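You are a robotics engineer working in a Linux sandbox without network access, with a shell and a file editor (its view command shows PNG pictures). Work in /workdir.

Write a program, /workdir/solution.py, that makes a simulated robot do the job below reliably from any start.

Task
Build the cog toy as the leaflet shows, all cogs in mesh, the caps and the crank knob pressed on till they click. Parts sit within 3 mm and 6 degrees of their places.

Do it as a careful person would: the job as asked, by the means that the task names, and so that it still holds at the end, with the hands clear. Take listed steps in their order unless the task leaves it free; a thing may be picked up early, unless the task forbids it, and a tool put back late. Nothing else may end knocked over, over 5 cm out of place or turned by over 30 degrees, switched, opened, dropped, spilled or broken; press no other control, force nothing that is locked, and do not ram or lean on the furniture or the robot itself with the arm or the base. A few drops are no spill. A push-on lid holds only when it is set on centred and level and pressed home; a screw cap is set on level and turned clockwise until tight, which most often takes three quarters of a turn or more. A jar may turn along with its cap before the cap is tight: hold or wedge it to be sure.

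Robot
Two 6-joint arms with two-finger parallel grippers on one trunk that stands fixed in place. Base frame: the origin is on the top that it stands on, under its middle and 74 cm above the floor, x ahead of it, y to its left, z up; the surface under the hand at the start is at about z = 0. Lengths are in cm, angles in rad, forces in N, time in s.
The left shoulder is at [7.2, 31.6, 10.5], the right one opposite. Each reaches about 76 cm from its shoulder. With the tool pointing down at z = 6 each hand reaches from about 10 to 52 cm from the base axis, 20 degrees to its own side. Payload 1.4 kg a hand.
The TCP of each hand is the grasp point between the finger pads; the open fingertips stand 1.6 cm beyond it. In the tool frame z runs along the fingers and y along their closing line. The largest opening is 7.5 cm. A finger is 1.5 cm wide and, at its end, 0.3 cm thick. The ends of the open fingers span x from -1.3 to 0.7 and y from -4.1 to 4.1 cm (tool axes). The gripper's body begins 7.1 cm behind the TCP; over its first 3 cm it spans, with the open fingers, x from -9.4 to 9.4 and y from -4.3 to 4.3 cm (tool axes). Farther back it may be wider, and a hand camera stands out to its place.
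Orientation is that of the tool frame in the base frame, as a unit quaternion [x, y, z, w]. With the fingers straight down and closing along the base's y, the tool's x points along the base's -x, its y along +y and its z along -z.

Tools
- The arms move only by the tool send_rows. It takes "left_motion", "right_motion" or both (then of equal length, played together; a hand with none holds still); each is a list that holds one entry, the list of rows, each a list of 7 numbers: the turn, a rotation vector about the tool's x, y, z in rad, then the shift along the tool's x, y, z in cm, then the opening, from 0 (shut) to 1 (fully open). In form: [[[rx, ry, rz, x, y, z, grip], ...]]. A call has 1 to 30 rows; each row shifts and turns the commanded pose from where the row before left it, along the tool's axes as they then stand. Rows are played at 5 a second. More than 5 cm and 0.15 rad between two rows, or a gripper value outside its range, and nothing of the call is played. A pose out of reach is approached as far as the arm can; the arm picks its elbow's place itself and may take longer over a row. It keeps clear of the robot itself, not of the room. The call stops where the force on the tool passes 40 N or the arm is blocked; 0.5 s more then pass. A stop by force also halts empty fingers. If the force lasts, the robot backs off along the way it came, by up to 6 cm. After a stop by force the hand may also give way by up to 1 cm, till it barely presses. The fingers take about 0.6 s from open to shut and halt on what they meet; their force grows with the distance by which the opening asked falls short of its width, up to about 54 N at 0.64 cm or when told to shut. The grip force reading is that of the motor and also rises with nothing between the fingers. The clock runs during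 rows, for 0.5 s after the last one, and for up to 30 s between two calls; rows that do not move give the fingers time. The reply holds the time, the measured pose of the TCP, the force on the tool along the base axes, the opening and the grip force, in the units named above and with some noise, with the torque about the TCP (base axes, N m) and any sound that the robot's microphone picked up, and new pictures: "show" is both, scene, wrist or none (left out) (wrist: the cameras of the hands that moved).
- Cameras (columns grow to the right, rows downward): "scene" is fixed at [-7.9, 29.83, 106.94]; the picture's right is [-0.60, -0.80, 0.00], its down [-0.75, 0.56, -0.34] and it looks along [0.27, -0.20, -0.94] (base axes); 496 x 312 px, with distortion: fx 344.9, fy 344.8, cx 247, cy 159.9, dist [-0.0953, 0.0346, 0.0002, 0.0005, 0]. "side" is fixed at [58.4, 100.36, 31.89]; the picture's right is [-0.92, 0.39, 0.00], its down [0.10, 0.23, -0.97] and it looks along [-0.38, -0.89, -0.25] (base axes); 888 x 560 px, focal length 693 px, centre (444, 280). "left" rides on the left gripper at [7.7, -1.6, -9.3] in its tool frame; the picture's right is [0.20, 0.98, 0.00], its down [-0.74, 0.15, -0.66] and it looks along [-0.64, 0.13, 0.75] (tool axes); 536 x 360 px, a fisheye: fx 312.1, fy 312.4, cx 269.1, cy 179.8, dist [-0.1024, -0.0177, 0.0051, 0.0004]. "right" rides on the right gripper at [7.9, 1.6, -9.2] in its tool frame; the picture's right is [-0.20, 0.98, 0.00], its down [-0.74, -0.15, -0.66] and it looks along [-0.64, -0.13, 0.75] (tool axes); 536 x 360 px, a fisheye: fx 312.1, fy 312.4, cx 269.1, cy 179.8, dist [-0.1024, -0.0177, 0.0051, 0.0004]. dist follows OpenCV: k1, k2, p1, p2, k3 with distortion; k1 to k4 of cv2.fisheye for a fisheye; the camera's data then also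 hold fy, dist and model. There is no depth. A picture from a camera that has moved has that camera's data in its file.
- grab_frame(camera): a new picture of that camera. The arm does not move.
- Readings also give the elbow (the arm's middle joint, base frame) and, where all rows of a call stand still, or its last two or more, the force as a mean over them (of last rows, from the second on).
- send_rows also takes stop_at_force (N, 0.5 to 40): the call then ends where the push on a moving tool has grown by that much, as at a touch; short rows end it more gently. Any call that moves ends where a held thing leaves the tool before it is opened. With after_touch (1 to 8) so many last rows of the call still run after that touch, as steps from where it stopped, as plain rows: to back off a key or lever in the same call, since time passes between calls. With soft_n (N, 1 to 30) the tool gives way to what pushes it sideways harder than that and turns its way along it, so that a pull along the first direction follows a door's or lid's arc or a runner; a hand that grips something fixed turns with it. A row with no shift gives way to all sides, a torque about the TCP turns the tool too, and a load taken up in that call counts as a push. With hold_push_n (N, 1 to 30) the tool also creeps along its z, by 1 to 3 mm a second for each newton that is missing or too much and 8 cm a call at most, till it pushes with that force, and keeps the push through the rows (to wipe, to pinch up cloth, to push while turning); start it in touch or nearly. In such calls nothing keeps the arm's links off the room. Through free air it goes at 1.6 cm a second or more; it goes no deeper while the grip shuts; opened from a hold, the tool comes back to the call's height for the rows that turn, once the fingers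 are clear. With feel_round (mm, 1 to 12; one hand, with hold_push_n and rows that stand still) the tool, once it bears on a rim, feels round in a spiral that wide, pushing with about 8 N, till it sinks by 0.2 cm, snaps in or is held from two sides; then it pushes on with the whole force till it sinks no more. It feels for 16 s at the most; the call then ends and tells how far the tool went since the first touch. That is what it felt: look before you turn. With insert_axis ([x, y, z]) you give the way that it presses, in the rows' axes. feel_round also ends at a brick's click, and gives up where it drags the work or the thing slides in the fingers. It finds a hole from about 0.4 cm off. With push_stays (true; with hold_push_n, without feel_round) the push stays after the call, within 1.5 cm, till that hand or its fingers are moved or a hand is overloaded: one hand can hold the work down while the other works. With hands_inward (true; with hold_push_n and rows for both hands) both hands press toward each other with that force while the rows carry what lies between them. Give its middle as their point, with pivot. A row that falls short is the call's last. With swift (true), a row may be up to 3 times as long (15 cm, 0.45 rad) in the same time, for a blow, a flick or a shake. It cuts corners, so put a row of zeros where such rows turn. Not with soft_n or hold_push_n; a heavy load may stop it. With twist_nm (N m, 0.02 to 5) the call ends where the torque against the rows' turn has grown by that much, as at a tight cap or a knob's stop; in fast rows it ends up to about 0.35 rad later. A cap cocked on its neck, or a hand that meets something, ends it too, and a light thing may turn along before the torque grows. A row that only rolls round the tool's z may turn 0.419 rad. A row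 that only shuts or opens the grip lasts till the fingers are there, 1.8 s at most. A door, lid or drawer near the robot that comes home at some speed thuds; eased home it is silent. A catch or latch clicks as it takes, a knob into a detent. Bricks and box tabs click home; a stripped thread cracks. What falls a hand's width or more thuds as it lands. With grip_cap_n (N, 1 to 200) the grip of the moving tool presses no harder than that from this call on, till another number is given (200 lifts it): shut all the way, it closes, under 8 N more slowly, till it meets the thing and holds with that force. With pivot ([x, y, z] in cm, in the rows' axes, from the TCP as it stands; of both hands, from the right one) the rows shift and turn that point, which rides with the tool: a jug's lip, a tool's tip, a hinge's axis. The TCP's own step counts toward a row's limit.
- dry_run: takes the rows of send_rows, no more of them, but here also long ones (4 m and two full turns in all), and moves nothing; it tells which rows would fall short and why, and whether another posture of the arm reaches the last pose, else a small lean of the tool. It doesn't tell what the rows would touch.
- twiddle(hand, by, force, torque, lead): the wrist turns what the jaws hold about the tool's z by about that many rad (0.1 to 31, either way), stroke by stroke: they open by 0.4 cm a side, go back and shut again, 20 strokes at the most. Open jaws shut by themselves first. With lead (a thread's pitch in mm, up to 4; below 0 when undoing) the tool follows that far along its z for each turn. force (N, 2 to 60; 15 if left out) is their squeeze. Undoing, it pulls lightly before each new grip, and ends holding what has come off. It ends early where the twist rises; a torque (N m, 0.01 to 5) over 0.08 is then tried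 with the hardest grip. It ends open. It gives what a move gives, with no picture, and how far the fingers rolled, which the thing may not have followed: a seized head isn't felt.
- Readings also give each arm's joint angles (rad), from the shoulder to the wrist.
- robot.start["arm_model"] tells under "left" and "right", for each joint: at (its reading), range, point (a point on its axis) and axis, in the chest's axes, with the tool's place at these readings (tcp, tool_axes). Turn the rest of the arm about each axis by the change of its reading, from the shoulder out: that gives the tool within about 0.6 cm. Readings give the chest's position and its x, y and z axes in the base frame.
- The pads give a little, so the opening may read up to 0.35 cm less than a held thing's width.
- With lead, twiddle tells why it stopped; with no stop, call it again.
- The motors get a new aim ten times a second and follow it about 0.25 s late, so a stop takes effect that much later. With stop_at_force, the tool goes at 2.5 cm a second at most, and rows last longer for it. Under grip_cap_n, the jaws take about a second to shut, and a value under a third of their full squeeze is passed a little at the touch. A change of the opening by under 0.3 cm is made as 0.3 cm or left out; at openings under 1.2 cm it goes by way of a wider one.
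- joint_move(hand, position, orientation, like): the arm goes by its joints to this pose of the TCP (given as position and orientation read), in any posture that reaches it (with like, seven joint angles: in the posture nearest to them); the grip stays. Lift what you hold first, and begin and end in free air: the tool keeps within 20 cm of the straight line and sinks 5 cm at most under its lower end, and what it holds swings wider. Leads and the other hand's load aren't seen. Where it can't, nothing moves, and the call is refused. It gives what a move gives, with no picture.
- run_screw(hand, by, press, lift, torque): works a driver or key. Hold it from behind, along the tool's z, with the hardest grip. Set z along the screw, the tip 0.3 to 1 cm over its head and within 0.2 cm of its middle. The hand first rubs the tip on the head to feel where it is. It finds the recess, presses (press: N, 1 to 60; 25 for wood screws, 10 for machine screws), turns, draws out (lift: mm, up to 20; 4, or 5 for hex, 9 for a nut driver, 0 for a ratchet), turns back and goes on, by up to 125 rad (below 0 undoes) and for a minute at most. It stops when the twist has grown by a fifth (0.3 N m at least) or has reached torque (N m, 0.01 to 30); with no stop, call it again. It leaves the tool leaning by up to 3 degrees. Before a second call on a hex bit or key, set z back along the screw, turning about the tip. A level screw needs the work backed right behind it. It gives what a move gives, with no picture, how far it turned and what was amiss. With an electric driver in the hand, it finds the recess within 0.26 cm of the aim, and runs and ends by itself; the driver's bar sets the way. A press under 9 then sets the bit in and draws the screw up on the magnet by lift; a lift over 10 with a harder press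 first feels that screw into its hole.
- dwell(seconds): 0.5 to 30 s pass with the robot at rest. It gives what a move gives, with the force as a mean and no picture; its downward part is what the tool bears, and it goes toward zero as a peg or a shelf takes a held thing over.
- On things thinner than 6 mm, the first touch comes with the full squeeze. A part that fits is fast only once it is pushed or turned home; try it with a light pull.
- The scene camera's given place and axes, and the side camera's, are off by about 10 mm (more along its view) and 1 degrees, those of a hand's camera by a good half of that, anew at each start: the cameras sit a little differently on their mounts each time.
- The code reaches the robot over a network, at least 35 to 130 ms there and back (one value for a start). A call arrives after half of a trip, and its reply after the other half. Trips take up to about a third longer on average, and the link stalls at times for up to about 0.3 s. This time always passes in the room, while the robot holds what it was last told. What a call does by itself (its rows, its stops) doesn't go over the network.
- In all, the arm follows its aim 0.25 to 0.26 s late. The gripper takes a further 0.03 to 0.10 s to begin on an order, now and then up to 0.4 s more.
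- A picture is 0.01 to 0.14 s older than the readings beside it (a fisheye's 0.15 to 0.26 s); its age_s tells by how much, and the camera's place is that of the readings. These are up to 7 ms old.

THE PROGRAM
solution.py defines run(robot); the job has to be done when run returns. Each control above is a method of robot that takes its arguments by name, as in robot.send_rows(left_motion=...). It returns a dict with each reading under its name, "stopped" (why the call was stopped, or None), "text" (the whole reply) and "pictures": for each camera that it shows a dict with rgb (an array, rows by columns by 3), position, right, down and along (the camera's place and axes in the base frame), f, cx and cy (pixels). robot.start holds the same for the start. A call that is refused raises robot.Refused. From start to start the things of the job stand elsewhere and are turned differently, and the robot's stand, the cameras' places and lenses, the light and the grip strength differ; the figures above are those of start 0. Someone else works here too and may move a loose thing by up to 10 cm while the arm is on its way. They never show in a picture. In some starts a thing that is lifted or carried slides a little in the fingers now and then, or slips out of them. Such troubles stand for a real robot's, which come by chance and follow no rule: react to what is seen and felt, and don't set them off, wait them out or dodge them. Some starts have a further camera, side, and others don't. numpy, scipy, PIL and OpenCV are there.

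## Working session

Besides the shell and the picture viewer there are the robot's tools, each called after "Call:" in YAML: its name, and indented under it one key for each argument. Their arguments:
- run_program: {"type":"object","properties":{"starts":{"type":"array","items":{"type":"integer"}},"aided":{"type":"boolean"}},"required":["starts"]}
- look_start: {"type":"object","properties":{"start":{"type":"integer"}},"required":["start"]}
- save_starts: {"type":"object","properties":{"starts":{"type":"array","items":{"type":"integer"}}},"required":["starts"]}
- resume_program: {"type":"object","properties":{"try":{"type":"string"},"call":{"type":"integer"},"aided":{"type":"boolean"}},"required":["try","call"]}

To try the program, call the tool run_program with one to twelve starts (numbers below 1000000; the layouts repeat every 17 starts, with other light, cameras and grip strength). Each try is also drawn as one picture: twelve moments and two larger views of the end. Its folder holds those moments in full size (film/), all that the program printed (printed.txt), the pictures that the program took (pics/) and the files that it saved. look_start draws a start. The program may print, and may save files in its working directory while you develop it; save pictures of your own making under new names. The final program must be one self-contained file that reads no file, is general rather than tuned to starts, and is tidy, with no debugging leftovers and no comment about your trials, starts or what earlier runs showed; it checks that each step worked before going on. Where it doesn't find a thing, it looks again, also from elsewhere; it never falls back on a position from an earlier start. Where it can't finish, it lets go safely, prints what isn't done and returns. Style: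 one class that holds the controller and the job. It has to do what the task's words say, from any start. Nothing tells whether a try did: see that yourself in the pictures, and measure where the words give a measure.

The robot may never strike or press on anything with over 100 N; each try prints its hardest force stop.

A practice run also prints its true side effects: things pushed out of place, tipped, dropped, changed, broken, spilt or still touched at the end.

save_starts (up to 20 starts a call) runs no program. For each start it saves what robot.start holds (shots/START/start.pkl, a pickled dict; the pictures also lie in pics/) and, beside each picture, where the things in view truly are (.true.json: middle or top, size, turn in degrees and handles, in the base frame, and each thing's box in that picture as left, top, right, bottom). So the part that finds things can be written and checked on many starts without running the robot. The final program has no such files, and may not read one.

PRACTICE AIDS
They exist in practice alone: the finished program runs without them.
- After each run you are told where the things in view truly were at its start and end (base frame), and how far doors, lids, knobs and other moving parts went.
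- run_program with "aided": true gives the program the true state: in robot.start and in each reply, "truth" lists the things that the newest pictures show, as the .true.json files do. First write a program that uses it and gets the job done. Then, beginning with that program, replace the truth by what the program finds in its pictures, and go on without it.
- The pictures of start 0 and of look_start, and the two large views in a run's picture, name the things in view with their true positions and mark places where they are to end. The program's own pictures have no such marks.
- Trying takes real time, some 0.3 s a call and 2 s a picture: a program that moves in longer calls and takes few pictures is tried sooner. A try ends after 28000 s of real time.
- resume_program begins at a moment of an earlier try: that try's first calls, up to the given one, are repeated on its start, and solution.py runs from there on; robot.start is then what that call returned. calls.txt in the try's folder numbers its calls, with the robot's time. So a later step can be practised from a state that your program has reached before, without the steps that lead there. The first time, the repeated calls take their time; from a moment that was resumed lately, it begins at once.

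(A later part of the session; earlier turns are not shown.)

```bash
cd /workdir; cat src/a_base.py
```

```text
"""Builds the cog toy of the leaflet with two arms and their hand cameras.

The hand cameras survey the table; the same pictures calibrate the arms. Each part is then
measured from close by, picked, measured again in the fingers together with the board, put on
its axle and checked. Lengths are in cm, angles in rad, poses are 4 x 4 matrices.
"""
from contextlib import suppress
from itertools import product
from types import SimpleNamespace as Record

import cv2
import numpy as np
from numpy.linalg import inv, norm
from scipy.spatial.transform import Rotation

DEG = np.pi / 180

# The arm: the offset before each joint, the joint axes, and the TCP beyond the last joint.
LINKS = np.array([(0, 0, 10.51), (2, 0, 0), (0, 0, 26.4), (-6, 0, 24.5), (0, 0, 7.35), (0, 0, 0)])
AXES = np.eye(3)[[2, 1, 1, 1, 0, 2]]
TCP = np.array([4.4, 0, 16.7])
FULL_OPENING = 7.5
# Which of the seven readings are these joints, and what they read at zero.
JOINTS, JOINT_ZERO = [0, 1, 3, 4, 5, 6], np.array([0, 0, 0, 0, np.pi / 2, 0])
# What the readings do not tell, as a mean and a spread: joint offsets, the camera's mount,
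# sag per N m of gravity, and backlash.
ERROR_MEAN = np.array([[0] * 6, [0] * 6, [0, .06, .07, .35, 2, 0], [-.15, 0, 0, 0, 0, -.04]]) * DEG
ERROR_SPREAD = np.array([[1.5, 1.5, 1.5, 3, 3, 3], [30, 30, 30, .7, .7, .7],
                         [.01, .1, .15, .4, .8, .8], [.1, .05, .03, .05, .1, .1]]) * DEG
STAND_SPREAD = np.array([1, 1, 1, .015, .015, .015])
# A finger's corners in the tool frame, level by level, with y counted from its pad.
FINGER = np.array([[(.7, 0, 1.6), (.7, .3, 1.6), (-.6, .3, 1.6), (-.6, 0, 1.6)],
                   [(.7, 0, -1.3), (.7, .75, -1.3), (-3.5, .9, -1.3), (-3.5, 0, -1.3)],
                   [(.8, 0, -4.8), (.8, 2.4, -4.8), (-5.8, 2.3, -3.1), (-5.8, 0, -3.1)],
                   [(.8, 0, -6.8), (.8, 2.5, -6.8), (-9.8, 2.5, -3.5), (-9.8, 0, -3.5)]])
# Roughly what the robot keeps apart, as balls with their radius last: those on a finger, the
# right hand and the wrist from those on the base, the arm's first joint and its second.
FINGER_BALLS = np.array([(-.6, 0, -.6, 1.3), (-.6, 1.8, -5.8, 1.6)])
HAND_BALLS = np.array([(-5.7, 0, -8.5, 5.7), (8.7, 1.9, -12, 2.7), (3.3, 1.6, -10.2, 1.5)])
WRIST_BALLS = np.array([(-11.4, 0, 6.3, 4.4), (3.5, 0, 6.8, 5.5)])
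BODY_BALLS = [np.array([(-1.1, 0, 1.1, 6.9), (-15.2, 0, 4.3, 13.3), (-1.4, 0, 8.1, 3.5),
                        (-4.4, 0, 17.2, 2.8), (-9.7, 0, 28.7, 2.5)]),
              np.array([(7.8, 0, -5.3, 1.1), (1.4, 0, -.9, 5.3)]),
              np.array([(-1.4, 0, 5.8, 4.8), (-.5, 0, 10.9, 3.4)])]
PARKED_RADIUS = 5.3

PAD = np.array([.08, 0, 1.15])
TILTS = np.array([-25, -18, -10, 0, 10, 20, 30, 37, 44]) * DEG
RIM_TILTS = np.array([-20, -10, 0, 44, 48]) * DEG
TRANSIT = 12.5
HOVER = 3.5
RAKE = 2.5
RELAY = 2.
STEEPEST = 32 * DEG
PATIENCE = 900.
UP = np.array([0, 0, 1.])
# The map of heights: its cell, its corner and its rows and columns.
CELL, MAP_CORNER, MAP_SIZE = .25, np.array([-20, -90]), (720, 440)

# The toy. Axles: place on the board and height of the top.
BOARD = Record(length=29.6, width=16., corner=1.5, height=1.98)
AXLES = np.array([(-8.832, .802, 7.5), (-3.305, -1.777, 6.5), (.628, 2.897, 6.),
                  (5.213, -.32, 6.), (9.965, 2.649, 6.)])
AXLE_RADIUS = .49
BORE = .535
HUB_RADIUS = 1.26
DISC = 1.18
PINION = Record(teeth=8, foot=1.5)
PIN = Record(offset=2.75, radius=.37, height=.95)
TOOTH = ((-.552, .325), (0, .281), (.388, .133))
THREE_TEETH = 3.6
# Width is where the fingers hold a part, and tips how high above its foot they end.
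KINDS = {
    'short spacer': Record(colour='white', radius=1., height=.9, teeth=0, width=2., tips=.12),
    'tall spacer': Record(colour='black', radius=1., height=2.4, teeth=0, width=2., tips=1.),
    'cap': Record(colour='orange', radius=1.04, height=1.5, teeth=0, width=2.08, tips=.4),
    'knob': Record(colour='wood', radius=.9, height=4., teeth=0, width=1.8, tips=2.4),
    'red cog': Record(colour='red', radius=4.4, height=2.2, teeth=16, width=2.52, tips=1.36),
    'yellow cog': Record(colour='yellow', radius=3.9, height=2.7, teeth=14, width=4.78, tips=1.5),
    'green cog': Record(colour='green', radius=2.9, height=2.2, teeth=10, width=2.52, tips=1.36),
    'blue cog': Record(colour='blue', radius=3.4, height=2.2, teeth=12, width=2.52, tips=1.36),
    'purple cog': Record(colour='purple', radius=2.9, height=2.2, teeth=10, width=2.52, tips=1.36),
}
PRESSED = ('cap', 'knob')
POSTURES = ('upright', 'lying', 'inverted')
# The leaflet's steps: the part, its axle and the height at which it ends.
SEAT = BOARD.height + .9
STEPS = [Record(kind=kind, axle=axle, height=height) for kind, axle, height in (
    [('short spacer', axle, BOARD.height) for axle in (1, 2, 3, 4)]
    + [('tall spacer', 0, BOARD.height), ('green cog', 2, SEAT), ('yellow cog', 1, SEAT),
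       ('blue cog', 3, SEAT), ('purple cog', 4, SEAT), ('red cog', 0, BOARD.height + 2.4)]
    + [('cap', axle, AXLES[axle, 2] - .85) for axle in range(5)]
    + [('knob', 0, BOARD.height + 2.4 + DISC)])]
# The cog that each one meshes with when it is put on, and that one's teeth at its level.
MATES = {'yellow cog': ('green cog', 10), 'blue cog': ('green cog', 10),
         'purple cog': ('blue cog', 12), 'red cog': ('yellow cog', PINION.teeth)}
LEAFLET = Record(width=42., lean=27 * DEG, wall=18.)

# Hand poses that between them show the whole table: bearing, reach, height, tilt and roll.
SURVEY = [(-70, 19, 14, 5, -50), (-30, 20, 14, 10, -50), (-10, 20, 14, 20, -50),
          (20, 20, 14, 20, -50), (30, 24, 14, 20, -50), (50, 24, 14, 0, -80), (40, 20, 14, 0, 50),
          (40, 20, 14, 0, 80), (30, 24, 14, 0, 50), (-10, 20, 14, 20, 50), (-40, 19, 14, 5, 80)]

# Colours as log red/green, log blue/green and log brightness, each relative to the table.
PALETTE = [('table', 0, 0, 0), ('table', 0, .04, -.45), ('white', .11, .12, .3),
           ('white', .17, .13, -.15), ('black', .08, .08, -1.15), ('black', .17, .18, -.65),
           ('wood', .31, -.15, .15),
           ('wood', .41, -.24, -.45), ('wood', .17, -.1, .3), ('orange', .67, -.52, -.1),
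           ('orange', .8, -.65, -.6), ('orange', .55, -.34, 0),
           ('red', .9, .07, -.45), ('red', 1.2, 0, -1.1), ('yellow', .34, -.7, 0),
           ('yellow', .45, -1.2, -.6), ('green', -.33, -.3, -.35), ('green', -.55, -.55, -.9),
           ('blue', -.27, .6, -.5), ('purple', .47, .72, -.7)]
COLOURS = ['hidden'] + sorted({entry[0] for entry in PALETTE})


# ---------------------------------------------------------------- poses and the arm's geometry

def pose(shift=(0, 0, 0), turn=(0, 0, 0)):
    """Poses from shifts and rotation vectors, singly or stacked."""
    shift, turn = np.broadcast_arrays(np.array(shift, float), np.array(turn, float))
    out = np.zeros(shift.shape[:-1] + (4, 4))
    matrices = Rotation.from_rotvec(turn.reshape(-1, 3).copy()).as_matrix()
    out[..., :3, :3] = matrices.reshape(shift.shape + (3,))
    out[..., :3, 3] = shift
    out[..., 3, 3] = 1
    return out


def about(axis, angle):
    """A turn about the axis 'x', 'y' or 'z'."""
    return pose(turn=np.multiply.outer(angle, np.eye(3)['xyz'.index(axis)]))


def grid(xs, ys):
    """Spots on the ground at all pairs of these coordinates."""
    return np.stack(np.meshgrid(xs, ys, 0., indexing='ij'), -1).reshape(-1, 3)


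def raised(frame, height):
    return pose(np.multiply.outer(height, (0, 0, 1))) @ frame


def gap(to, origin):
    """The shift and the turn, along the base axes, that lead from one pose to another."""
    turn = to[..., :3, :3] @ np.swapaxes(origin[..., :3, :3], -1, -2)
    vector = Rotation.from_matrix(turn.reshape(-1, 3, 3)).as_rotvec().reshape(turn.shape[:-1])
    return np.concatenate([to[..., :3, 3] - origin[..., :3, 3], vector], -1)


def moved(frame, step):
    """The pose after such a shift and turn."""
    out = pose(turn=step[..., 3:]) @ frame
    out[..., :3, 3] = frame[..., :3, 3] + step[..., :3]
    return out


def apply(frame, points):
    return points @ np.swapaxes(frame[..., :3, :3], -1, -2) + frame[..., None, :3, 3]


def unit(vectors):
    return vectors / (norm(vectors, axis=-1, keepdims=True) + 1e-12)


def wrap(angle, period=2 * np.pi):
    return (angle + period / 2) % period - period / 2


def heading(frame):
    """The turn about the vertical of a thing that stands or lies, told by its y axis."""
    return np.arctan2(-frame[..., 0, 1], frame[..., 1, 1])


def slant(tool):
    """How far a z axis is from pointing straight down."""
    return np.arccos((-tool[..., 2, 2]).clip(-1, 1))


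def joint_frames(foot, angles):
    """The frames of the six joints and, last, that of the TCP."""
    links = pose(LINKS, AXES * angles[..., None])
    frames = [pose(foot)]
    for joint in range(6):
        frames.append(frames[-1] @ links[..., joint, :, :])
    return frames[1:] + [frames[-1] @ pose(TCP)]


def forward(foot, angles):
    return joint_frames(foot, angles)[-1]


def inverse(foot, tool):
    """The joint angles for tool poses; not a number where the arm is too short."""
    wrist = tool[..., :3, 3] - tool[..., :3, :3] @ TCP - foot
    swing = np.arctan2(wrist[..., 1], wrist[..., 0])
    rest = about('z', -swing) @ tool
    pitch = np.arctan2(rest[..., 0, 2], rest[..., 2, 2]) % (2 * np.pi)
    out = norm(wrist[..., :2], axis=-1) - LINKS[1, 0] - LINKS[4, 2] * np.sin(pitch)
    up = wrist[..., 2] - LINKS[0, 2] - LINKS[4, 2] * np.cos(pitch)
    upper, fore = LINKS[2, 2], norm(LINKS[3])
    cosine = (out ** 2 + up ** 2 - upper ** 2 - fore ** 2) / (2 * upper * fore)
    bend = np.arccos(np.where(np.abs(cosine) < .97, cosine, np.nan))
    shoulder = np.arctan2(out, up) - np.arctan2(fore * np.sin(bend), upper + fore * np.cos(bend))
    elbow = bend - np.arctan2(LINKS[3, 0], LINKS[3, 2])
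    return np.stack([swing, shoulder, elbow, pitch - shoulder - elbow,
                     -np.arcsin(rest[..., 1, 2].clip(-1, 1)),
                     np.arctan2(rest[..., 1, 0], rest[..., 1, 1])], -1)


def gravity_torques(angles):
    """What the arm's own weight puts on each joint, in N m."""
    frames = joint_frames((0, 0, 0), angles)
    at = [frame[..., :3, 3] for frame in frames]
    masses = [(1, 1.3, (at[1] + at[2]) / 2), (2, 1., (at[2] + at[3]) / 2), (3, .6, at[4]),
              (5, .9, apply(frames[6], np.array([[-3., 0, -9]]))[..., 0, :])]
    return np.stack([sum((np.cross(centre - at[joint], (0, 0, -.0981 * mass))
                          * (frames[joint][..., :3, :3] @ AXES[joint])).sum(-1)
                         for last, mass, centre in masses if last >= joint)
                     for joint in range(6)], -1)


def body_room(hand, angles, opening):
    """About how much nearer the robot would let the hand come to its body or its other arm."""
    frames, finger = joint_frames(hand.foot, angles), FINGER_BALLS + (0, opening / 2, 0, 0)
    own = np.vstack([finger, finger * (1, -1, 1, 1), HAND_BALLS * (1, hand.side, 1, 1)])
    centres = np.concatenate([apply(frames[-1], own[:, :3]), apply(frames[3], WRIST_BALLS[:, :3])], -2)
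    gaps = [(norm(centres[..., None, :] - apply(frame, balls[:, :3])[..., None, :, :], axis=-1)
             - balls[:, 3]).min(-1) for frame, balls in zip([np.eye(4), *frames], BODY_BALLS)]
    gaps.append(norm(centres[..., :2] - hand.foot[:2] * (1, -1), axis=-1) - PARKED_RADIUS)
    return (np.min(gaps, 0) - np.r_[own[:, 3], WRIST_BALLS[:, 3]]).min(-1)


def finger_corners(opening):
    """Both fingers' corners, as (finger, level, corner, xyz)."""
    one = FINGER + (0, opening / 2, 0)
    return np.array([one, one * (1, -1, 1)])


def hand_points(opening, side):
    """Points on the hand in the tool frame, each with the room to be kept below it."""
    corners = finger_corners(opening)
    flank = np.linspace(corners[:, :, 1], corners[:, :, 2], 4, axis=2)
    corners = np.concatenate([corners[:, :, [0, 3]], flank], 2)
    edges = np.linspace(corners[:, :-1], corners[:, 1:], 4, endpoint=False).reshape(-1, 3)
    camera = [(x, side * y, z) for x, z in ((9.4, -8), (6.5, -7.6), (9.4, -10.5)) for y in (.2, 3)]
    body = [(x, y, z) for x, z in ((-9.4, -9), (0, -7.3)) for y in (-4.2, 0, 4.2)]
    points = np.vstack([edges, corners[:, -1].reshape(-1, 3), camera, body])
    return np.c_[points, (.2 * (1.6 - points[:, 2])).clip(0, .6)]


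def wrist_points(frames):
    """Points on the wrist's motor, which stands out behind the roll axis, and on its sides."""
    profile = [(-8.5, z) for z in np.linspace(3.5, 11, 6)] + [(x, 11) for x in (-7, -5.5, -4)]
    motor = [(x, y, z) for x, z in profile for y in np.linspace(-3, 3, 5)]
    return apply(frames[3], np.array(motor + [(-4, 0, 0), (0, -4.5, 7), (0, 4.5, 7)]))


# ---------------------------------------------------------------- models of the things

def circle(radius, sides=32):
    angle = np.arange(sides) * 2 * np.pi / sides
    return radius * np.c_[np.cos(angle), np.sin(angle)] / np.cos(np.pi / sides) ** .5


def toothed(teeth):
    flank = np.array([(teeth / 4 + out, -half) for out, half in TOOTH])
    flank[0, 0] = np.sqrt(flank[0, 0] ** 2 - flank[0, 1] ** 2)
    tooth = np.vstack([flank, flank[::-1] * (1, -1)])
    return np.vstack([tooth @ turn[:2, :2].T
                      for turn in about('z', np.arange(teeth) * 2 * np.pi / teeth)])


def board_outline():
    inner = np.array([BOARD.length, BOARD.width]) / 2 - BOARD.corner
    arcs = []
    for quarter, signs in enumerate(((1, 1), (-1, 1), (-1, -1), (1, -1))):
        angle = (quarter + np.linspace(0, 1, 6)) * np.pi / 2
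        arcs.append(inner * signs + BOARD.corner * np.c_[np.cos(angle), np.sin(angle)])
    sides = [np.linspace(arcs[i][-1], arcs[(i + 1) % 4][0], (46, 24)[i % 2])[1:-1]
             for i in range(4)]
    return np.vstack([piece for pair in zip(arcs, sides) for piece in pair])


def solid(outline, bottom, top, at=(0, 0), rounding=0., chamfer=0., levels=3, hole=0.):
    """An upright prism. Each sample of its edges holds a point, a tangent, the normals of the
    two faces that meet there, and whether it is sharp enough to show inside the silhouette."""
    profile = [(0, bottom)]
    if rounding:
        profile += [(rounding * (1 - np.cos(a)), top - rounding * (1 - np.sin(a)))
                    for a in np.linspace(0, np.pi / 2, 5)]
    else:
        profile += [(0, top - chamfer), (chamfer, top)] if chamfer else [(0, top)]
    following = np.roll(outline, -1, 0)
    along = np.c_[unit(following - outline), np.zeros(len(outline))]
    out, up = np.cross(along, (0, 0, 1)), np.array([0, 0, 1.]) + 0 * along
    middles = np.c_[(outline + following) / 2 + at, np.zeros(len(outline))]
    corners = np.c_[outline + at, np.zeros(len(outline))]
    slopes = unit(np.diff(profile, axis=0))
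    faces = [-up] + [rise * out + inset * up for inset, rise in slopes] + [up]
    samples = [(middles - inset * out + z * up, along, faces[i], faces[i + 1],
                up * (i == 0 or not rounding)) for i, (inset, z) in enumerate(profile)]
    samples += [(corners + z * up, up, out, np.roll(out, 1, 0), 0 * up)
< truncated lines 303-349 >
...dy.edges @ seat[:3, :3].T + np.outer((1, 0, 0, 0, 0), seat[:3, 3]),
                   at=seat[:2, :2] @ body.at + seat[:2, 3], bearings=body.bearings + heading(seat),
                   radii=body.radii, hole=body.hole, bottom=body.bottom + seat[2, 3],
                   top=body.top + seat[2, 3])
            for body in solids(shape)]


def drum(body, margin=0.):
    """Points on the two rims of the cylinder round a solid."""
    rim = circle(body.radii.max() + margin, 16) + body.at
    return np.array([(x, y, z) for x, y in rim for z in (body.bottom, body.top)])


def flipped(kind):
    return raised(about('x', np.pi), KINDS[kind].height)


def twins(kind):
    """The turns of a part after which it looks the same, or nearly."""
    spec = KINDS[kind]
    if spec.teeth:
        return about('z', np.arange(spec.teeth) * 2 * np.pi / spec.teeth)
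    return np.array([np.eye(4), flipped(kind)])


def nearest_twin(kind, frame, like):
    frames, column = frame @ twins(kind), 0 if KINDS[kind].teeth else 2
    return frames[(frames[:, :3, column] @ like[:3, column]).argmax()]


def needed(kind, done=0):
    """How many parts of a kind the steps after so many call for."""
    return sum(step.kind == kind for step in STEPS[done:])


def clamped(kind, frame):
    """Where a part at this pose in the tool frame comes to lie as the fingers shut on it."""
    axis, middle = frame[..., :3, 2], middle_of(kind, frame)
    square = unit(axis * np.where(np.abs(axis[..., 1:2]) > .7, (0, 1, 0), (1, 0, 1)))
    return pose(middle * (1, 0, 1), np.cross(axis, square)) @ pose(-middle) @ frame


def middle_of(kind, frame):
    return frame[..., :3, 3] + frame[..., :3, 2] * KINDS[kind].height / 2


def lowest_of(kind, frame):
    """The height of a part's lowest point."""
    spec, cos = KINDS[kind], frame[..., 2, 2].clip(-1, 1)
    rims = ((0, spec.radius), (DISC * bool(spec.teeth), spec.radius), (spec.height, spec.width / 2))
    return frame[..., 2, 3] + np.min([z * cos - radius * np.sqrt(1 - cos ** 2) for z, radius in rims], 0)


def posture(frame):
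    return 'upright' if frame[2, 2] > .6 else 'inverted' if frame[2, 2] < -.6 else 'lying'


def resting(kind, spot, yaw, lean):
    """The pose of a part that stands over a spot, its axis leaning so far from the vertical."""
    frame = about('z', yaw) @ about('y', lean) @ pose((0, 0, -KINDS[kind].height / 2))
    return pose(spot) @ raised(frame, -lowest_of(kind, frame))


def loose(shift, turn, lift=0., lean=0.):
    """The covariance of a thing that may have slid and turned on what it stands on."""
    return np.diag(np.square([shift, shift, lift, lean, lean, turn]))


def first_hit(shape, eye, rays):
    """How far rays from the eye go before they meet one of the solids."""
    nearest = np.full(len(rays), np.inf)
    rise = np.where(np.abs(rays[:, 2]) < 1e-9, 1e-9, rays[:, 2])
    flat = (rays[:, :2] ** 2).sum(1) + 1e-12
    for body in solids(shape):
        start = eye[:2] - body.at
        middle = -(rays[:, :2] @ start) / flat
        half = np.sqrt(np.maximum(middle ** 2 - (start @ start - body.radii.max() ** 2) / flat, 0))
        ends = np.sort([(body.bottom - eye[2]) / rise, (body.top - eye[2]) / rise], 0)
        enter = np.maximum(np.maximum(ends[0], middle - half), 0)
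        leave = np.minimum(ends[1], middle + half)
        which = np.flatnonzero(leave > enter)
        run = enter[which, None] + (leave - enter)[which, None] * np.linspace(.02, .98, 12)
        x, y = (start[i] + run * rays[which, i, None] for i in (0, 1))
        rim = np.interp(np.arctan2(y, x), body.bearings, body.radii, period=2 * np.pi)
        inside = (np.hypot(x, y) + .02 < rim) & (np.hypot(x, y) > 1.06 * body.hole)
        nearest[which] = np.minimum(nearest[which], np.where(inside, run, np.inf).min(1))
    return nearest


def in_sight(points, eye, things):
    """Which points none of these things, given as (shape, pose), hides from the eye."""
    rays = points - eye
    hits = [first_hit(shape, apply(inv(at), eye[None])[0], unit(rays) @ at[:3, :3])
            for shape, at in things]
    return np.min(hits, 0) > norm(rays, axis=1) - .25


def visible_edges(shape, frame, eye, others=()):
    """The edge samples that an eye sees: points, tangents and outward directions in the thing's
    frame, and which of them lie on a silhouette."""
    points, tangents, one, two, sharp = np.vstack([b.edges for b in shape]).transpose(1, 0, 2)
    toward = apply(inv(frame), eye[None]) - points
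    fronts = [(toward * normal).sum(1) >= 0 for normal in (one, two)]
    outline = fronts[0] != fronts[1]
    keep = np.flatnonzero(outline | (fronts[0] & (sharp[:, 2] > 0)))
    keep = keep[in_sight(apply(frame, points[keep]), eye, [(shape, frame), *others])]
    return points[keep], tangents[keep], (one + two)[keep], outline[keep]


# ---------------------------------------------------------------- pictures

def stretch(lens, angle):
    """The radius at which the fisheye shows a ray at this angle from its axis."""
    return angle * np.polyval([*lens['dist'][::-1], 1], angle ** 2)


def project(lens, points):
    """The pixels of points given in the camera's frame."""
    radius = np.hypot(points[..., 0], points[..., 1]) + 1e-9
    angle = np.arctan2(radius, points[..., 2])
    scale = np.where(angle < 1.25, stretch(lens, angle), 9) / radius
    return points[..., :2] * scale[..., None] * (lens['f'], lens['fy']) + (lens['cx'], lens['cy'])


def unproject(lens, pixels):
    """The unit rays of pixels, in the camera's frame."""
    flat = (np.asarray(pixels, float) - (lens['cx'], lens['cy'])) / (lens['f'], lens['fy'])
    table = np.linspace(0, 1.25, 500)
    angle = np.interp(norm(flat, axis=-1), stretch(lens, table), table)[..., None]
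    return np.concatenate([np.sin(angle) * unit(flat), np.cos(angle)], -1)


def pixels_of(view, points):
    return project(view.lens, apply(inv(view.camera), points))


def lookup(image, pixels):
    """The image's values at these pixels; zero outside it."""
    column, row = np.moveaxis(np.rint(pixels).astype(int), -1, 0)
    inside = (column >= 0) & (column < image.shape[1]) & (row >= 0) & (row < image.shape[0])
    return (image[row * inside, column * inside].T * inside.T).T


def shows(view, *colours):
    return np.isin(view.labels, [COLOURS.index(colour) for colour in colours])


def tones(rgb):
    logs = np.log(cv2.GaussianBlur(rgb, (0, 0), .8) + 4)
    return np.dstack([logs[..., 0] - logs[..., 1], logs[..., 2] - logs[..., 1], logs.mean(2)])


def table_chroma(views):
    """The commonest chroma of the ground right before the robot."""
    spots = grid(np.arange(8, 45), np.arange(-30, 31))
    seen = np.vstack([lookup(tones(view.rgb), pixels_of(view, spots)) for view in views])
    seen = seen[seen[:, 2] > 4.3, :2]
    chroma = np.median(seen, 0)
    for width in (.16, .1, .07):
        chroma = np.median(seen[norm(seen - chroma, axis=1) < width], 0)
    return chroma


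def classify(rgb, usable, chroma):
    """Each pixel's colour name as an index, given about the table's chroma."""
    tone = tones(rgb)
    coarse, fit = tone[::4, ::4], usable[::4, ::4] & (tone[::4, ::4, 2] > 4)
    for width in (.06, .07):
        table = fit & (norm(coarse[..., :2] - chroma, axis=2) < width)
        if table.sum() > 150:
            chroma = np.median(coarse[table][:, :2], 0)
    weight = table.astype(np.float32)
    overall = np.median(coarse[table if table.sum() > 150 else fit][:, 2])
    local = ((cv2.GaussianBlur(coarse[..., 2] * weight, (0, 0), 6) + .01 * overall)
             / (cv2.GaussianBlur(weight, (0, 0), 6) + .01))
    tone[..., :2] -= chroma
    tone[..., 2] -= cv2.resize(local, rgb.shape[1::-1])
    scale = np.float32([1, 1, .16])
    marks = np.float32([entry[1:] for entry in PALETTE])
    nearest = (tone @ (2 * marks * scale).T - marks ** 2 @ scale).argmax(2)
    names = np.uint8([COLOURS.index(entry[0]) for entry in PALETTE])
    return names[nearest] * usable


def find_edges(image, pixels, normals, width):
    """The offset and the strength of the best edge along each normal. In a one-channel image
    only a fall counts."""
    step = .5 if width < 8 else 1.
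    run = np.arange(-width - 3 * step, width + 3.2 * step, step)
    spots = (pixels[:, None] + normals[:, None] * run[:, None]).astype(np.float32)
    side = np.float32(.7 * normals[:, None, ::-1] * (1, -1))
    profile = sum(cv2.remap(image, spots + k * side, None, cv2.INTER_CUBIC,
                            borderMode=cv2.BORDER_REPLICATE) for k in (-1, 0, 1)) / 3
    change = (profile[:, 3:] + profile[:, 2:-1] - profile[:, 1:-2] - profile[:, :-3]) / 2
    strength = norm(change, axis=2) if change.ndim == 3 else np.maximum(-change, 0)
    offsets = (run[2:-3] + run[3:-2]) / 2
    before, at, after = strength[:, :-2], strength[:, 1:-1], strength[:, 2:]
    score = at * (at >= before) * (at >= after) * np.exp(-.5 * (offsets / width) ** 2)
    best = np.arange(len(score)), score.argmax(1)
    vertex = (before - after)[best] / ((before + after - 2 * at)[best] - 1e-9)
    return offsets[best[1]] + step / 2 * vertex.clip(-2, 2), at[best] * (score[best] > 0)


def contrast(view, kind, frames, reach):
    """How plainly a view shows the outline of a round part at each of these poses."""
    spec, axis, middle = KINDS[kind], frames[:, None, :3, 2], middle_of(kind, frames)[:, None]
    ray = unit(middle - view.camera[:3, 3])
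    side = unit(np.cross(axis, ray))
    flanks = product((0, np.pi), np.linspace(-.8, .8, 5))
    ends = [(end * angle, end) for end in (-1, 1) for angle in (1.1, np.pi / 2, 2)]
    angle, along = np.array([*flanks, *ends]).T[..., None]
    out = np.cos(angle) * side + np.sin(angle) * np.cross(ray, side)
    points = middle + along * spec.height / 2 * axis + spec.radius * unit(np.cross(axis, np.cross(out, axis)))
    inner, outer = (pixels_of(view, points + step * out) for step in (-reach, reach))
    change = norm(lookup(view.rgb, inner) - lookup(view.rgb, outer), axis=-1) / 30
    return (lookup(shows(view, spec.colour), inner) * lookup(view.clear, outer) * change.clip(0, 1)).mean(1)


def view_noise(view, frame, slack=1.):
    """The covariance that a picture's own uncertain place gives the pose of a thing in it."""
    lever = np.eye(6)
    lever[:3, 3:] = np.cross(frame[:3, 3] - view.camera[:3, 3], np.eye(3))
    return lever * (slack * np.repeat((.06, .002), 3)) ** 2 @ lever.T


def fit(view, shape, frame, covariance, coarse=(), fine=(2.5, 1.5, 1.2), region=None, others=()):
    """Fits a model to a picture: with the coarse widths its silhouette to a region, then with
    the fine ones all its edges to the colours. None where too little of it is in sight."""
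    prior, guess = np.eye(7) / .3 ** 2, frame
    prior[:6, :6] = inv(covariance + 1e-10 * np.eye(6))
    if len(coarse):
        region = cv2.GaussianBlur(region.astype(np.float32) * 60, (0, 0), 1)
    bias, edges, seen_at = 0., None, None
    for count, width in enumerate((*coarse, *fine)):
        rough = count < len(coarse)
        if edges is None or norm(gap(frame, seen_at) * (1, 1, 1, 5, 5, 5)) > .3:
            edges, seen_at = visible_edges(shape, frame, view.camera[:3, 3], others), frame
        points, tangents, outward = (vectors @ frame[:3, :3].T for vectors in edges[:3])
        around = pixels_of(view, points + frame[:3, 3] + .01 * np.eye(4)[:, None, 1:])
        pixels, slopes = around[0], (around[1:] - around[0]).transpose(1, 2, 0) / .01
        normals = unit((slopes @ tangents[..., None])[:, ::-1, 0] * (1, -1))
        pull = (normals[..., None] * slopes).sum(1)
        sign = np.where((pull * outward).sum(1) < 0, -1, 1)[:, None]
        use = lookup(view.clear, pixels) & (edges[3] | (not rough))
        if use.sum() < 12:
            return None
        normals, pull, points = (normals * sign)[use], (pull * sign)[use], points[use]
        offset, strength = find_edges(region if rough else view.rgb, pixels[use], normals, width)
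        rows = np.c_[pull, np.cross(points, pull), edges[3][use]]
        trust = np.minimum(strength / 12, 1) * min(1, 80 / use.sum()) / (1.5 if rough else .5) ** 2
        offset = offset - bias * rows[:, 6]
        state, step = np.r_[gap(frame, guess), bias], np.zeros(7)
        for scale in (width, width / 2, max(width / 4, .4)):
            weight = trust / (1 + ((offset - rows @ step) / scale) ** 2)
            normal, gradient = rows.T * weight @ rows, rows.T @ (weight * offset)
            step = np.linalg.solve(normal + prior, gradient - prior @ state)
        frame, bias = moved(frame, step[:6]), bias + step[6]
    left = offset - rows @ step
    agree = (np.abs(left) < (2 if rough else .8)) * np.minimum(strength / 6, 1)
    # What the picture alone says of the pose, as an offset from the result and its covariance.
    alone = inv(normal + np.diag(np.array([3, 3, 3, .3, .3, .3, .3]) ** -2.))
    return Record(pose=frame, support=agree.mean(), count=int(use.sum()), share=use.mean(),
                  spread=inv(normal + prior)[:6, :6], pixels=pixels[use], agree=agree,  #dbg
                  offset=(alone @ (gradient - normal @ step))[:6], covariance=alone[:6, :6])


def from_above(views, height, *colours):
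    """A map, in cells twice the usual size, of how often a spot showed these colours."""
    x, y = np.indices(np.array(MAP_SIZE) // 2)[::-1] * 2 * CELL + MAP_CORNER[:, None, None]
    spots = np.dstack([x, y, np.full(x.shape, height)])
    votes, looks = 0. * x, .2
    for view in views:
        pixels = pixels_of(view, spots)
        weight = lookup(view.clear, pixels) * (40 / norm(spots - view.camera[:3, 3], axis=2)) ** 2
        votes, looks = votes + weight * lookup(shows(view, *colours), pixels), looks + weight
    return votes / looks


def best_rectangle(layers, pattern, headings):
    """The score and the pose at which a pattern, one mask of x and y for each layer of such a
    map, covers most of them."""
    x, y = np.meshgrid(*[np.arange(-24, 24.1, 2 * CELL)] * 2)
    results = []
    for angle in headings:
        cos, sin = np.cos(angle), np.sin(angle)
        masks = pattern(cos * x + sin * y, cos * y - sin * x)
        score = sum(cv2.filter2D(np.float32(layer), -1, np.float32(mask / mask.sum()),
                                 borderType=cv2.BORDER_CONSTANT) for layer, mask in zip(layers, masks))
        _, top, _, where = cv2.minMaxLoc(score)
        results.append((top, *where, angle))
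    top, *cell, angle = max(results)
    return top, pose((*(MAP_CORNER + 2 * CELL * np.array(cell)), 0), angle * UP)


def stamp(ground, points, top):
    """Raises a map of heights to this top within the hull of these points."""
    hull = cv2.convexHull(np.int32((points[:, :2] - MAP_CORNER) / CELL + .5))
    patch = cv2.fillConvexPoly(np.zeros(MAP_SIZE, np.uint8), hull, 1)
    np.maximum(ground, top, out=ground, where=patch > 0)


def height_at(ground, spots):
    return lookup(ground, (spots[..., :2] - MAP_CORNER) / CELL)
```

```bash
cd /workdir; cp -r src dev/src_v7; sed -n 296,352p src/a_base.py
```

```text
    middles = np.c_[(outline + following) / 2 + at, np.zeros(len(outline))]
    corners = np.c_[outline + at, np.zeros(len(outline))]
    slopes = unit(np.diff(profile, axis=0))
    faces = [-up] + [rise * out + inset * up for inset, rise in slopes] + [up]
    samples = [(middles - inset * out + z * up, along, faces[i], faces[i + 1],
                up * (i == 0 or not rounding)) for i, (inset, z) in enumerate(profile)]
    samples += [(corners + z * up, up, out, np.roll(out, 1, 0), 0 * up)
                for z in np.linspace(bottom, profile[1][1], 2 * levels + 1)[1::2]]
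    rim = np.vstack([corners, middles])[:, :2] - at
    return Record(edges=np.hstack(samples).transpose(1, 0, 2), at=np.array(at, float), hole=hole,
                  bottom=bottom, top=top - .4 * (rounding + chamfer),
                  bearings=np.arctan2(rim[:, 1], rim[:, 0]), radii=norm(rim, axis=1))


def mouth(radius, height):
    """The edge of a hole, which shows wherever no solid hides it."""
    ring = np.c_[circle(radius, 20), np.full(20, height)]
    return Record(edges=np.stack([ring, unit(np.cross(ring, UP)), 0 * ring, 0 * ring, UP + 0 * ring], 1),
                  radii=None)


def model(kind):
    """A part's solids, with the origin in the middle of the face that goes down."""
    spec = KINDS[kind]
    chamfer = .11 * ('spacer' in kind)
    mouths = [mouth(BORE, chamfer), mouth(BORE, spec.height - chamfer)]
    if kind == 'cap':
        return [solid(circle(spec.radius), 0, spec.height, rounding=.34), mouths[0]]
    if kind == 'knob':
        return [solid(circle(spec.radius), 0, spec.height, rounding=.3, levels=8),
                mouth(PIN.radius, 0)]
    if not spec.teeth:
        return [solid(circle(spec.radius), 0, spec.height, hole=BORE)] + mouths
    upper = [solid(circle(HUB_RADIUS), DISC, spec.height, levels=2)]
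    if kind == 'yellow cog':
        upper = [solid(toothed(PINION.teeth), PINION.foot, spec.height, levels=1)]
    if kind == 'red cog':
        upper += [solid(circle(PIN.radius, 12), DISC, DISC + PIN.height, (PIN.offset, 0), chamfer=.1)]
    return [solid(toothed(spec.teeth), 0, DISC, levels=1)] + upper + mouths


def board_model():
    return [solid(board_outline(), 0, BOARD.height, levels=1)] + [
        solid(circle(AXLE_RADIUS, 16), BOARD.height, top, (x, y), chamfer=.15, levels=7)
        for x, y, top in AXLES]


def solids(shape):
    return [body for body in shape if body.radii is not None]


def placed(shape, seat):
    """A model's solids as they stand at an upright pose."""
    return [Record(edges=body.edges @ seat[:3, :3].T + np.outer((1, 0, 0, 0, 0), seat[:3, 3]),
                   at=seat[:2, :2] @ body.at + seat[:2, 3], bearings=body.bearings + heading(seat),
                   radii=body.radii, hole=body.hole, bottom=body.bottom + seat[2, 3],
                   top=body.top + seat[2, 3])
```

```bash
cd /workdir; cat src/b_ctrl.py
```

```text
class CogToy:
    """The controller of both arms and the job. A step that fails raises RuntimeError."""

    def __init__(self, robot):
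        self.robot = robot
        self.hands = [self.new_hand(robot.start, name, index)
                      for index, name in enumerate(('left', 'right'))]
        self.stand = np.zeros(6)
        self.errors = np.array([ERROR_MEAN, ERROR_MEAN])
        self.sightings = []
        self.models = {**{kind: model(kind) for kind in KINDS}, 'board': board_model()}
        self.parts = []
        self.lost = []
        self.searches = 0
        self.board = None
        self.leaflet = None
        self.table = None
        self.furniture = self.map_furniture()
        self.reply = None
        self.clicks = 0
        self.take_readings(robot.start)

    # ------------------------------------------------------------ readings and calibration

    @staticmethod
    def new_hand(start, name, index):
        arm, side = start['arm_model'][name], 1 if name == 'right' else -1
        signs = np.array([side, 1, 1, 1, side, side])
        return Record(name=name, index=index, side=side, signs=signs,
                      foot=np.add(arm['point'][0], start['chest position']) * (1, 1, 0),
                      limits=np.sort((np.array(arm['range'])[JOINTS].T - JOINT_ZERO) * signs, 0),
                      angles=None, play=np.zeros(6), grip=1., chroma=None,
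                      mount=None, tips=None, held=None, tried=[])

    def take_readings(self, reply):
        self.reply = reply
        self.clicks += any(sound in str(reply.get('heard')) for sound in ('snap', 'click'))
        for hand in self.hands:
            angles = (np.array(reply[hand.name + '_joint angles'])[JOINTS] - JOINT_ZERO) * hand.signs
            if hand.angles is not None:
                hand.play = (hand.play + (angles - hand.angles) / .003).clip(-1, 1)
            turn = Rotation.from_quat(reply[hand.name + '_orientation']).as_rotvec()
            hand.angles, hand.reading = angles, pose(reply[hand.name + '_position'], turn)
            hand.opening = reply[hand.name + '_opening']
            if hand.held:
                hand.held.pose = self.tool(hand) @ hand.held.in_hand

    def bend(self, index, torques, play):
        """How far the joints truly stand from their readings."""
        errors = self.errors[index]
        return errors[..., 0, :] + errors[..., 2, :] * torques + errors[..., 3, :] * play

    def true_pose(self, hand, angles, play=0):
        angles = angles + self.bend(hand.index, gravity_torques(angles), play)
        return pose(self.stand[:3], self.stand[3:]) @ forward(hand.foot, angles)

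    def tool(self, hand):
        """Where the hand truly is."""
        rest = inv(forward(hand.foot, hand.angles)) @ hand.reading
        return self.true_pose(hand, hand.angles, hand.play) @ rest

    def angles_for(self, hand, tool, play=0, rounds=2):
        """The joint readings at which the hand truly has this pose."""
        true = angles = inverse(hand.foot, inv(pose(self.stand[:3], self.stand[3:])) @ tool)
        for _ in range(rounds):
            angles = true - self.bend(hand.index, gravity_torques(np.nan_to_num(angles)), play)
        return angles

    def camera_of(self, shot, change=np.zeros((3, 6))):
        """Where a hand camera truly was, if need be with stand, joints and mount changed."""
        stand, mount = self.stand + change[0], self.errors[shot.index, 1] + change[2]
        angles = shot.angles + self.bend(shot.index, shot.torques, shot.play) + change[1]
        return (pose(stand[:3], stand[3:]) @ forward(shot.foot, angles) @ shot.mount
                @ pose(mount[..., :3], mount[..., 3:]))

    def in_hand_pixels(self, hand, points, change=np.zeros(6)):
        mount = self.errors[hand.index, 1] + change
        return project(hand.lens, apply(inv(hand.mount @ pose(mount[:3], mount[3:])), points))

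    def note(self, view, found, mark, frame):
        """Keeps a fit, which put a landmark at this pose, for the calibration."""
        covariance = found.covariance + view_noise(view, frame)
        self.sightings.append(Record(
            **vars(view.shot), seen=inv(view.camera) @ frame, offset=found.offset,
            whiten=np.linalg.cholesky(inv(covariance)).T, mark=mark))

    def calibrate(self, rounds, views):
        """Adjusts the arms' errors and the landmarks to all sightings and to the fingertips,
        and then the places of these views."""
        marks = list({id(each.mark): each.mark for each in self.sightings}.values())
        spread = np.r_[STAND_SPREAD, ERROR_SPREAD.ravel(), ERROR_SPREAD.ravel(),
                       np.tile((20, 20, 1), len(marks))]
        for _ in range(rounds):
            normal, gradient = np.diag(spread ** -2.), np.zeros(len(spread))
            gradient[:54] = np.r_[self.stand, (self.errors - ERROR_MEAN).ravel()] / spread[:54] ** 2
            terms = [self.fingertip_terms(hand) for hand in self.hands if hand.tips is not None]
            for columns, rows, misfit in terms + self.sighting_terms(marks):
                normal[np.ix_(columns, columns)] += rows.T @ rows
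                gradient[columns] += rows.T @ misfit
            step = -np.linalg.solve(normal, gradient)
            self.stand = self.stand + step[:6]
            self.errors = self.errors + step[6:54].reshape(2, 4, 6)
            for mark, (x, y, yaw) in zip(marks, step[54:].reshape(-1, 3)):
                mark.pose = moved(mark.pose, np.array([x, y, 0, 0, 0, yaw]))
        for view in views:
            view.camera = self.camera_of(view.shot)

    def fingertip_terms(self, hand):
        tips = finger_corners(FULL_OPENING)[:, 0, 0] + np.outer((1, -1), (0, .06, 0))
        misfit = np.array([(self.in_hand_pixels(hand, tips, change) - hand.tips).ravel() / .7
                           for change in 1e-5 * np.eye(7)[:, 1:]])
        return 12 + 24 * hand.index + np.arange(6), (misfit[1:] - misfit[0]).T / 1e-5, misfit[0]

    def sighting_terms(self, marks):
        if not self.sightings:
            return []
        each = Record(**{key: np.array([getattr(one, key) for one in self.sightings])
                         for key in vars(self.sightings[0]) if key != 'mark'})
        places = np.array([one.mark.pose for one in self.sightings])
        gaps = np.stack([gap(places, self.camera_of(each, change.reshape(3, 6)) @ each.seen)
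                         for change in 1e-5 * np.eye(19)[:, 1:]], -1)
        slopes = each.whiten @ (gaps[..., 1:] - gaps[..., :1]) / 1e-5
        misfit = (each.whiten @ (gaps[..., :1] - each.offset[..., None]))[..., 0]
        joints = slopes[..., 6:12]
        rows = np.concatenate([slopes, joints * each.torques[:, None], joints * each.play[:, None],
                               each.whiten[..., [0, 1, 5]]], -1)
        size = (misfit ** 2).sum(1)
        trust = (1 + size / max(8, 3 * np.median(size))) ** -.5
        first = {id(mark): 54 + 3 * number for number, mark in enumerate(marks)}
        return [(np.r_[:6, 6 + 24 * one.index + np.arange(24), first[id(one.mark)] + np.arange(3)],
                 rows[i] * trust[i], misfit[i] * trust[i]) for i, one in enumerate(self.sightings)]

    # ------------------------------------------------------------ what is in the way

    def map_furniture(self):
        """A map of the heights of the robot's own stand, of the leaflet and of the wall. What
        lies beyond the table counts as a low step."""
        ground = np.zeros(MAP_SIZE, np.float32)
        if self.table is not None:
            stamp(ground, self.table, .6)
            ground = .6 - ground
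        stamp(ground, circle(5.5), 6.8)
        stamp(ground, circle(4.2), 11.5)
        stamp(ground, np.vstack([circle(2.2), circle(2.2) - (18, 0)]), 60)
        for hand in self.hands:
            stamp(ground, circle(3.4) + hand.foot[:2], 14)
            stamp(ground, np.array([(-1, -1), (-1, 1), (1, 1), (1, -1)]) * (3.8, 10.4) + hand.foot[:2], .6)
        if self.leaflet is not None:
            cells = np.dstack(np.indices(MAP_SIZE)[::-1]) * CELL + MAP_CORNER - self.leaflet[:2, 3]
            behind, along = np.moveaxis(cells @ self.leaflet[:2, :2], 2, 0)
            slope = ((behind + .8) / np.tan(LEAFLET.lean)).clip(0, 29)
            ground += slope * (np.abs(along) < LEAFLET.width / 2 + 1.5)
            ground += 10 * (behind - LEAFLET.wall).clip(0)
        return ground

    def heights(self, without=None, margin=.5):
        """A map of how high all things stand, each a little wider than it is. Of the part that
        is left out, only a crank pin stays."""
        ground = self.furniture.copy()
        bodies = [(body, part.pose) for part in self.loose_parts() for body in solids(self.models[part.kind])
                  if part is not without or body.at.any()]
        if self.board:
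            rim = board_outline() + .3 * np.sign(board_outline())
            stamp(ground, apply(self.board.pose, np.c_[rim, 0 * rim[:, 0]]), BOARD.height)
            bodies += [(body, self.board.pose) for body in self.toy()[1:]]
        for body, frame in bodies:
            stamp(ground, apply(frame, drum(body, margin)), apply(frame, drum(body))[:, 2].max())
        return ground

    def room(self, hand, angles, ground, opening, load=None):
        """The least height to spare under the hand, and under what it carries, at these readings."""
        points = hand_points(opening, hand.side)
        if load:
            spec = KINDS[load.kind]
            rims = np.array([(x * size, y * size, z) for x, y in circle(spec.radius, 12)
                             for size, z in ((1, 0), (1, spec.height), (.6, 0), (.2, 0))])
            points = np.vstack([points, np.c_[apply(load.in_hand, rims), np.zeros(len(rims))]])
        angles = angles + self.bend(hand.index, gravity_torques(angles), 0)
        stand = pose(self.stand[:3], self.stand[3:])
        frames = [stand @ frame for frame in joint_frames(hand.foot, angles)]
        spots = apply(frames[-1], points[:, :3]) - points[:, 3:] * UP
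        spots = np.concatenate([spots, wrist_points(frames)], -2)
        return (spots[..., 2] - height_at(ground, spots)).min(-1)

    @staticmethod
    def leeway(hand, angles):
        """How far the tightest joint is from its limit."""
        return np.nan_to_num(np.minimum(angles - hand.limits[0], hand.limits[1] - angles).min(-1),
                             nan=-1)

    # ------------------------------------------------------------ moving

    @staticmethod
    def rows(hand, readings, still=0):
        """The rows that take a hand through these poses, as its readings would tell them."""
        poses = np.concatenate([hand.reading[None], np.reshape(readings, (-1, 4, 4))])
        steps = gap(inv(poses[:-1]) @ poses[1:], np.eye(4))
        steps = np.vstack([np.roll(steps, 3, 1), np.zeros((still, 6))])
        return [[*map(float, step), float(hand.grip)] for step in steps]

    def reaches(self, hand, path):
        """Asks the robot whether it would follow these joint angles."""
        rows = self.rows(hand, forward(hand.foot, path[::-(len(path) // 30 + 1)][::-1]))
        reply = self.robot.dry_run(**{hand.name + '_motion': [rows]})
        if 'short' in reply['text']:  #dbg
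            self.log('  dry', len(rows), reply['text'])  #dbg
        return f'{hand.name} hand would fall short' not in reply

    def play_rows(self, hand, readings=(), still=0, **options):
        """Takes the hand through these poses, and tells why it stopped short, if it did."""
        rows = self.rows(hand, readings, still)
        batches = np.array_split(np.arange(len(rows)), -(-len(rows) // 30))
        for batch in batches:
            show = options.get('show', 'none') if batch is batches[-1] else 'none'
            self.take_readings(self.robot.send_rows(
                **{hand.name + '_motion': [[rows[i] for i in batch]], **options, 'show': show}))
            self.log_reply(hand)  #dbg
            stopped = self.reply['stopped'] or next((key for key in self.reply if 'reach' in key), None)
            if hand.held and stopped:
                self.take_readings(self.robot.dwell(seconds=.8))
                self.log_reply(hand)  #dbg
            if hand.held and hand.opening < .6 * hand.held.width:
                part, hand.held = hand.held, None
                self.forget(part)
                self.set_grip(hand, part.width + 1.1)
                raise RuntimeError(f'the {part.kind} slipped out of the fingers')
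            if stopped:
                return stopped
        return None

    def joint_path(self, hand, stops):
        """Joint angles from where the hand is through these stops, a row apart."""
        path = [hand.angles]
        for stop in stops:
            poses = forward(hand.foot, np.linspace(path[-1], stop, 9))
            steps = gap(poses[1:], poses[:-1])
            rows = 8 * max(norm(steps[:, :3], axis=1).max() / 4, norm(steps[:, 3:], axis=1).max() / .13)
            path += list(np.linspace(path[-1], stop, int(rows) + 2)[1:])
        return np.array(path[1:])

    def stance(self, hand, bearing, reach=20., height=14., tilt=5., roll=0.):
        """A pose told from the arm's foot; bearing and roll in degrees toward the other arm."""
        return (pose(hand.foot) @ about('z', hand.side * bearing * DEG) @ pose((reach, 0, height))
                @ about('y', -tilt * DEG) @ about('z', hand.side * roll * DEG) @ about('y', np.pi))

    def overhead(self, hand, angles, height):
        """Joint angles above these, high enough to cross the table."""
        tool = self.true_pose(hand, angles)
        rise = max(0., height - tool[2, 3])
        outward = np.array([np.cos(angles[0]), np.sin(angles[0]), 0])
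        steps = np.array([(*(-pull * outward[:2]), rise, *(lean * np.cross(outward, UP)))
                          for pull in (0, 2, -2, 4, -4, 7, -7) for lean in np.arange(0, 41, 5) * DEG])
        options = self.angles_for(hand, moved(tool, steps))
        fine = self.leeway(hand, options) > 3 * DEG
        if not fine.any():
            return angles
        return options[fine][body_room(hand, options[fine], hand.opening).clip(None, 2).argmax()]

    def travel(self, hand, goal, tucked=False, below=0., **options):
        """Goes to a pose by the shortest of a few ways that keeps clear of all things, if the
        hand can then go on so far below it."""
        there, lowest = self.angles_for(hand, raised(goal, np.array([0, -below])))
        if self.leeway(hand, there) < 0:
            raise RuntimeError('a pose is out of reach')
        if not hand.held and abs(hand.grip * FULL_OPENING - hand.opening) > .5:
            self.play_rows(hand, still=1)
        folded = self.angles_for(hand, self.stance(hand, 0))
        ways = [] if tucked else [[there]]
        for height in (TRANSIT, TRANSIT + 3):
            up, down = (self.overhead(hand, angles, height) for angles in (hand.angles, there))
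            tucks = [np.r_[angles[0], folded[1:5], angles[5]] for angles in (up, down)]
            ways += [[up, there], [down, there], [up, down, there],
                     [up, np.r_[down[0], up[1:]], down, there], [up, np.r_[up[0], down[1:]], down, there],
                     [up, tucks[0], there], [up, *tucks, down, there]][5 * tucked:]
        ground, ends = self.heights().clip(2), np.array([hand.angles, there])
        enough = min(1.2, *self.room(hand, ends, ground, hand.opening, hand.held) - .15)
        best = Record(spare=min(enough, 0) - .4, path=None)
        for way in ways:
            path = self.joint_path(hand, way)
            between = np.linspace([hand.angles, *path[:-1]], path, 4)[1:]
            spare = self.room(hand, between, ground, hand.opening, hand.held).min()
            if spare > best.spare + .1 and self.reaches(hand, np.vstack([path, lowest])):
                best = Record(spare=spare, path=path)
            if best.spare >= enough:
                break
        self.log('travel', hand.name, goal[:3, 3], 'way', len(way), 'rows', best.path is not None and len(best.path), round(best.spare, 2), round(enough, 2))  #dbg
        if best.path is None:
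            raise RuntimeError('there is no clear way')
        stopped = self.play_rows(hand, forward(hand.foot, best.path), **options)
        if stopped:
            raise RuntimeError(stopped)

    def glide(self, hand, goal, stride=1., **options):
        """Goes to a pose along a straight line."""
        here = self.tool(hand)
        step = gap(goal, here)
        count = int(max(norm(step[:3]) / stride, norm(step[3:]) / .1)) + 1
        poses = moved(here, np.outer(np.arange(1, count + 1) / count, step))
        angles = self.angles_for(hand, poses, hand.play)
        if self.leeway(hand, angles).min() < -8 * DEG:
            raise RuntimeError('a pose is out of reach')
        angles = angles.clip(hand.limits[0] + .01, hand.limits[1] - .01)
        stopped = self.play_rows(hand, forward(hand.foot, angles), **{'still': 1, **options})
        miss = gap(self.tool(hand), goal)  #dbg
        self.log('  glide', step[:3], 'miss', miss[:3], miss[3:] / DEG, 'F', self.reply[hand.name + '_force'])  #dbg
        if stopped:
            raise RuntimeError(stopped)

    def close_in(self, hand, goal, heights, within):
        """Comes down to a pose by these heights, working off what friction leaves it aside."""
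        for height in heights:
            self.glide(hand, raised(goal, height))
        for _ in range(3):
            miss = gap(self.tool(hand), goal)
            if norm(miss[:2]) < within:
                break
            self.glide(hand, raised(goal, min(miss[2], heights[-1])))

    def sink(self, hand, depth):
        """Lowers the hand gently and tells how far it fell short; then it barely presses."""
        goal = raised(self.tool(hand), -depth)
        self.glide(hand, goal, .3, still=2)
        short = self.tool(hand)[2, 3] - goal[2, 3]
        if short > .55:
            self.glide(hand, raised(self.tool(hand), short - .35))
        return short

    def feel(self, hand):
        """Feels for the hole in a spiral, pushing lightly straight down."""
        down = [float(each) for each in -self.tool(hand)[2, :3]]
        self.play_rows(hand, still=5, hold_push_n=6, feel_round=5, insert_axis=down)

    def press(self, hand):
        """Pushes down ever harder till there is a click, and eases off."""
        clicks, wound = self.clicks, 0.
        while self.clicks == clicks and wound < 9 and self.reply[hand.name + '_force'][2] < 28:
            goal = raised(self.tool(hand), -1.2 if wound else -2.2)
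            self.glide(hand, goal, .4, still=2)
            wound += max(self.tool(hand)[2, 3] - goal[2, 3], .1)
        self.glide(hand, raised(self.tool(hand), max(wound - .35, 0)))

    def set_grip(self, hand, opening):
        hand.grip = float(np.clip(opening / FULL_OPENING, 0, 1))
        self.play_rows(hand, still=1)

    def park(self, hand):
        """Folds an arm away from the other one, as far as the wall allows."""
        goals = np.array([self.stance(hand, bearing, 17, tilt=10) for bearing in (-45, -20, 5)])
        goal = goals[(self.room(hand, self.angles_for(hand, goals), self.furniture, FULL_OPENING) > 0).argmax()]
        if norm(gap(goal, self.tool(hand))[:3]) > 4:
            self.travel(hand, goal)

    def log(self, *words):  #dbg
        print(self.robot.calls, *words, file=LOG, flush=True)  #dbg

    def log_reply(self, hand):  #dbg
        extra = {k: v for k, v in self.reply.items() if not k.startswith(('left_', 'right_', 'chest', 'right joints', 'left joints', 'stopped in')) and k not in ('text', 'pictures', 'time', 'truth') and v}  #dbg
        if extra:  #dbg
            self.log('  REPLY', extra, 'opening', hand.opening)  #dbg
```

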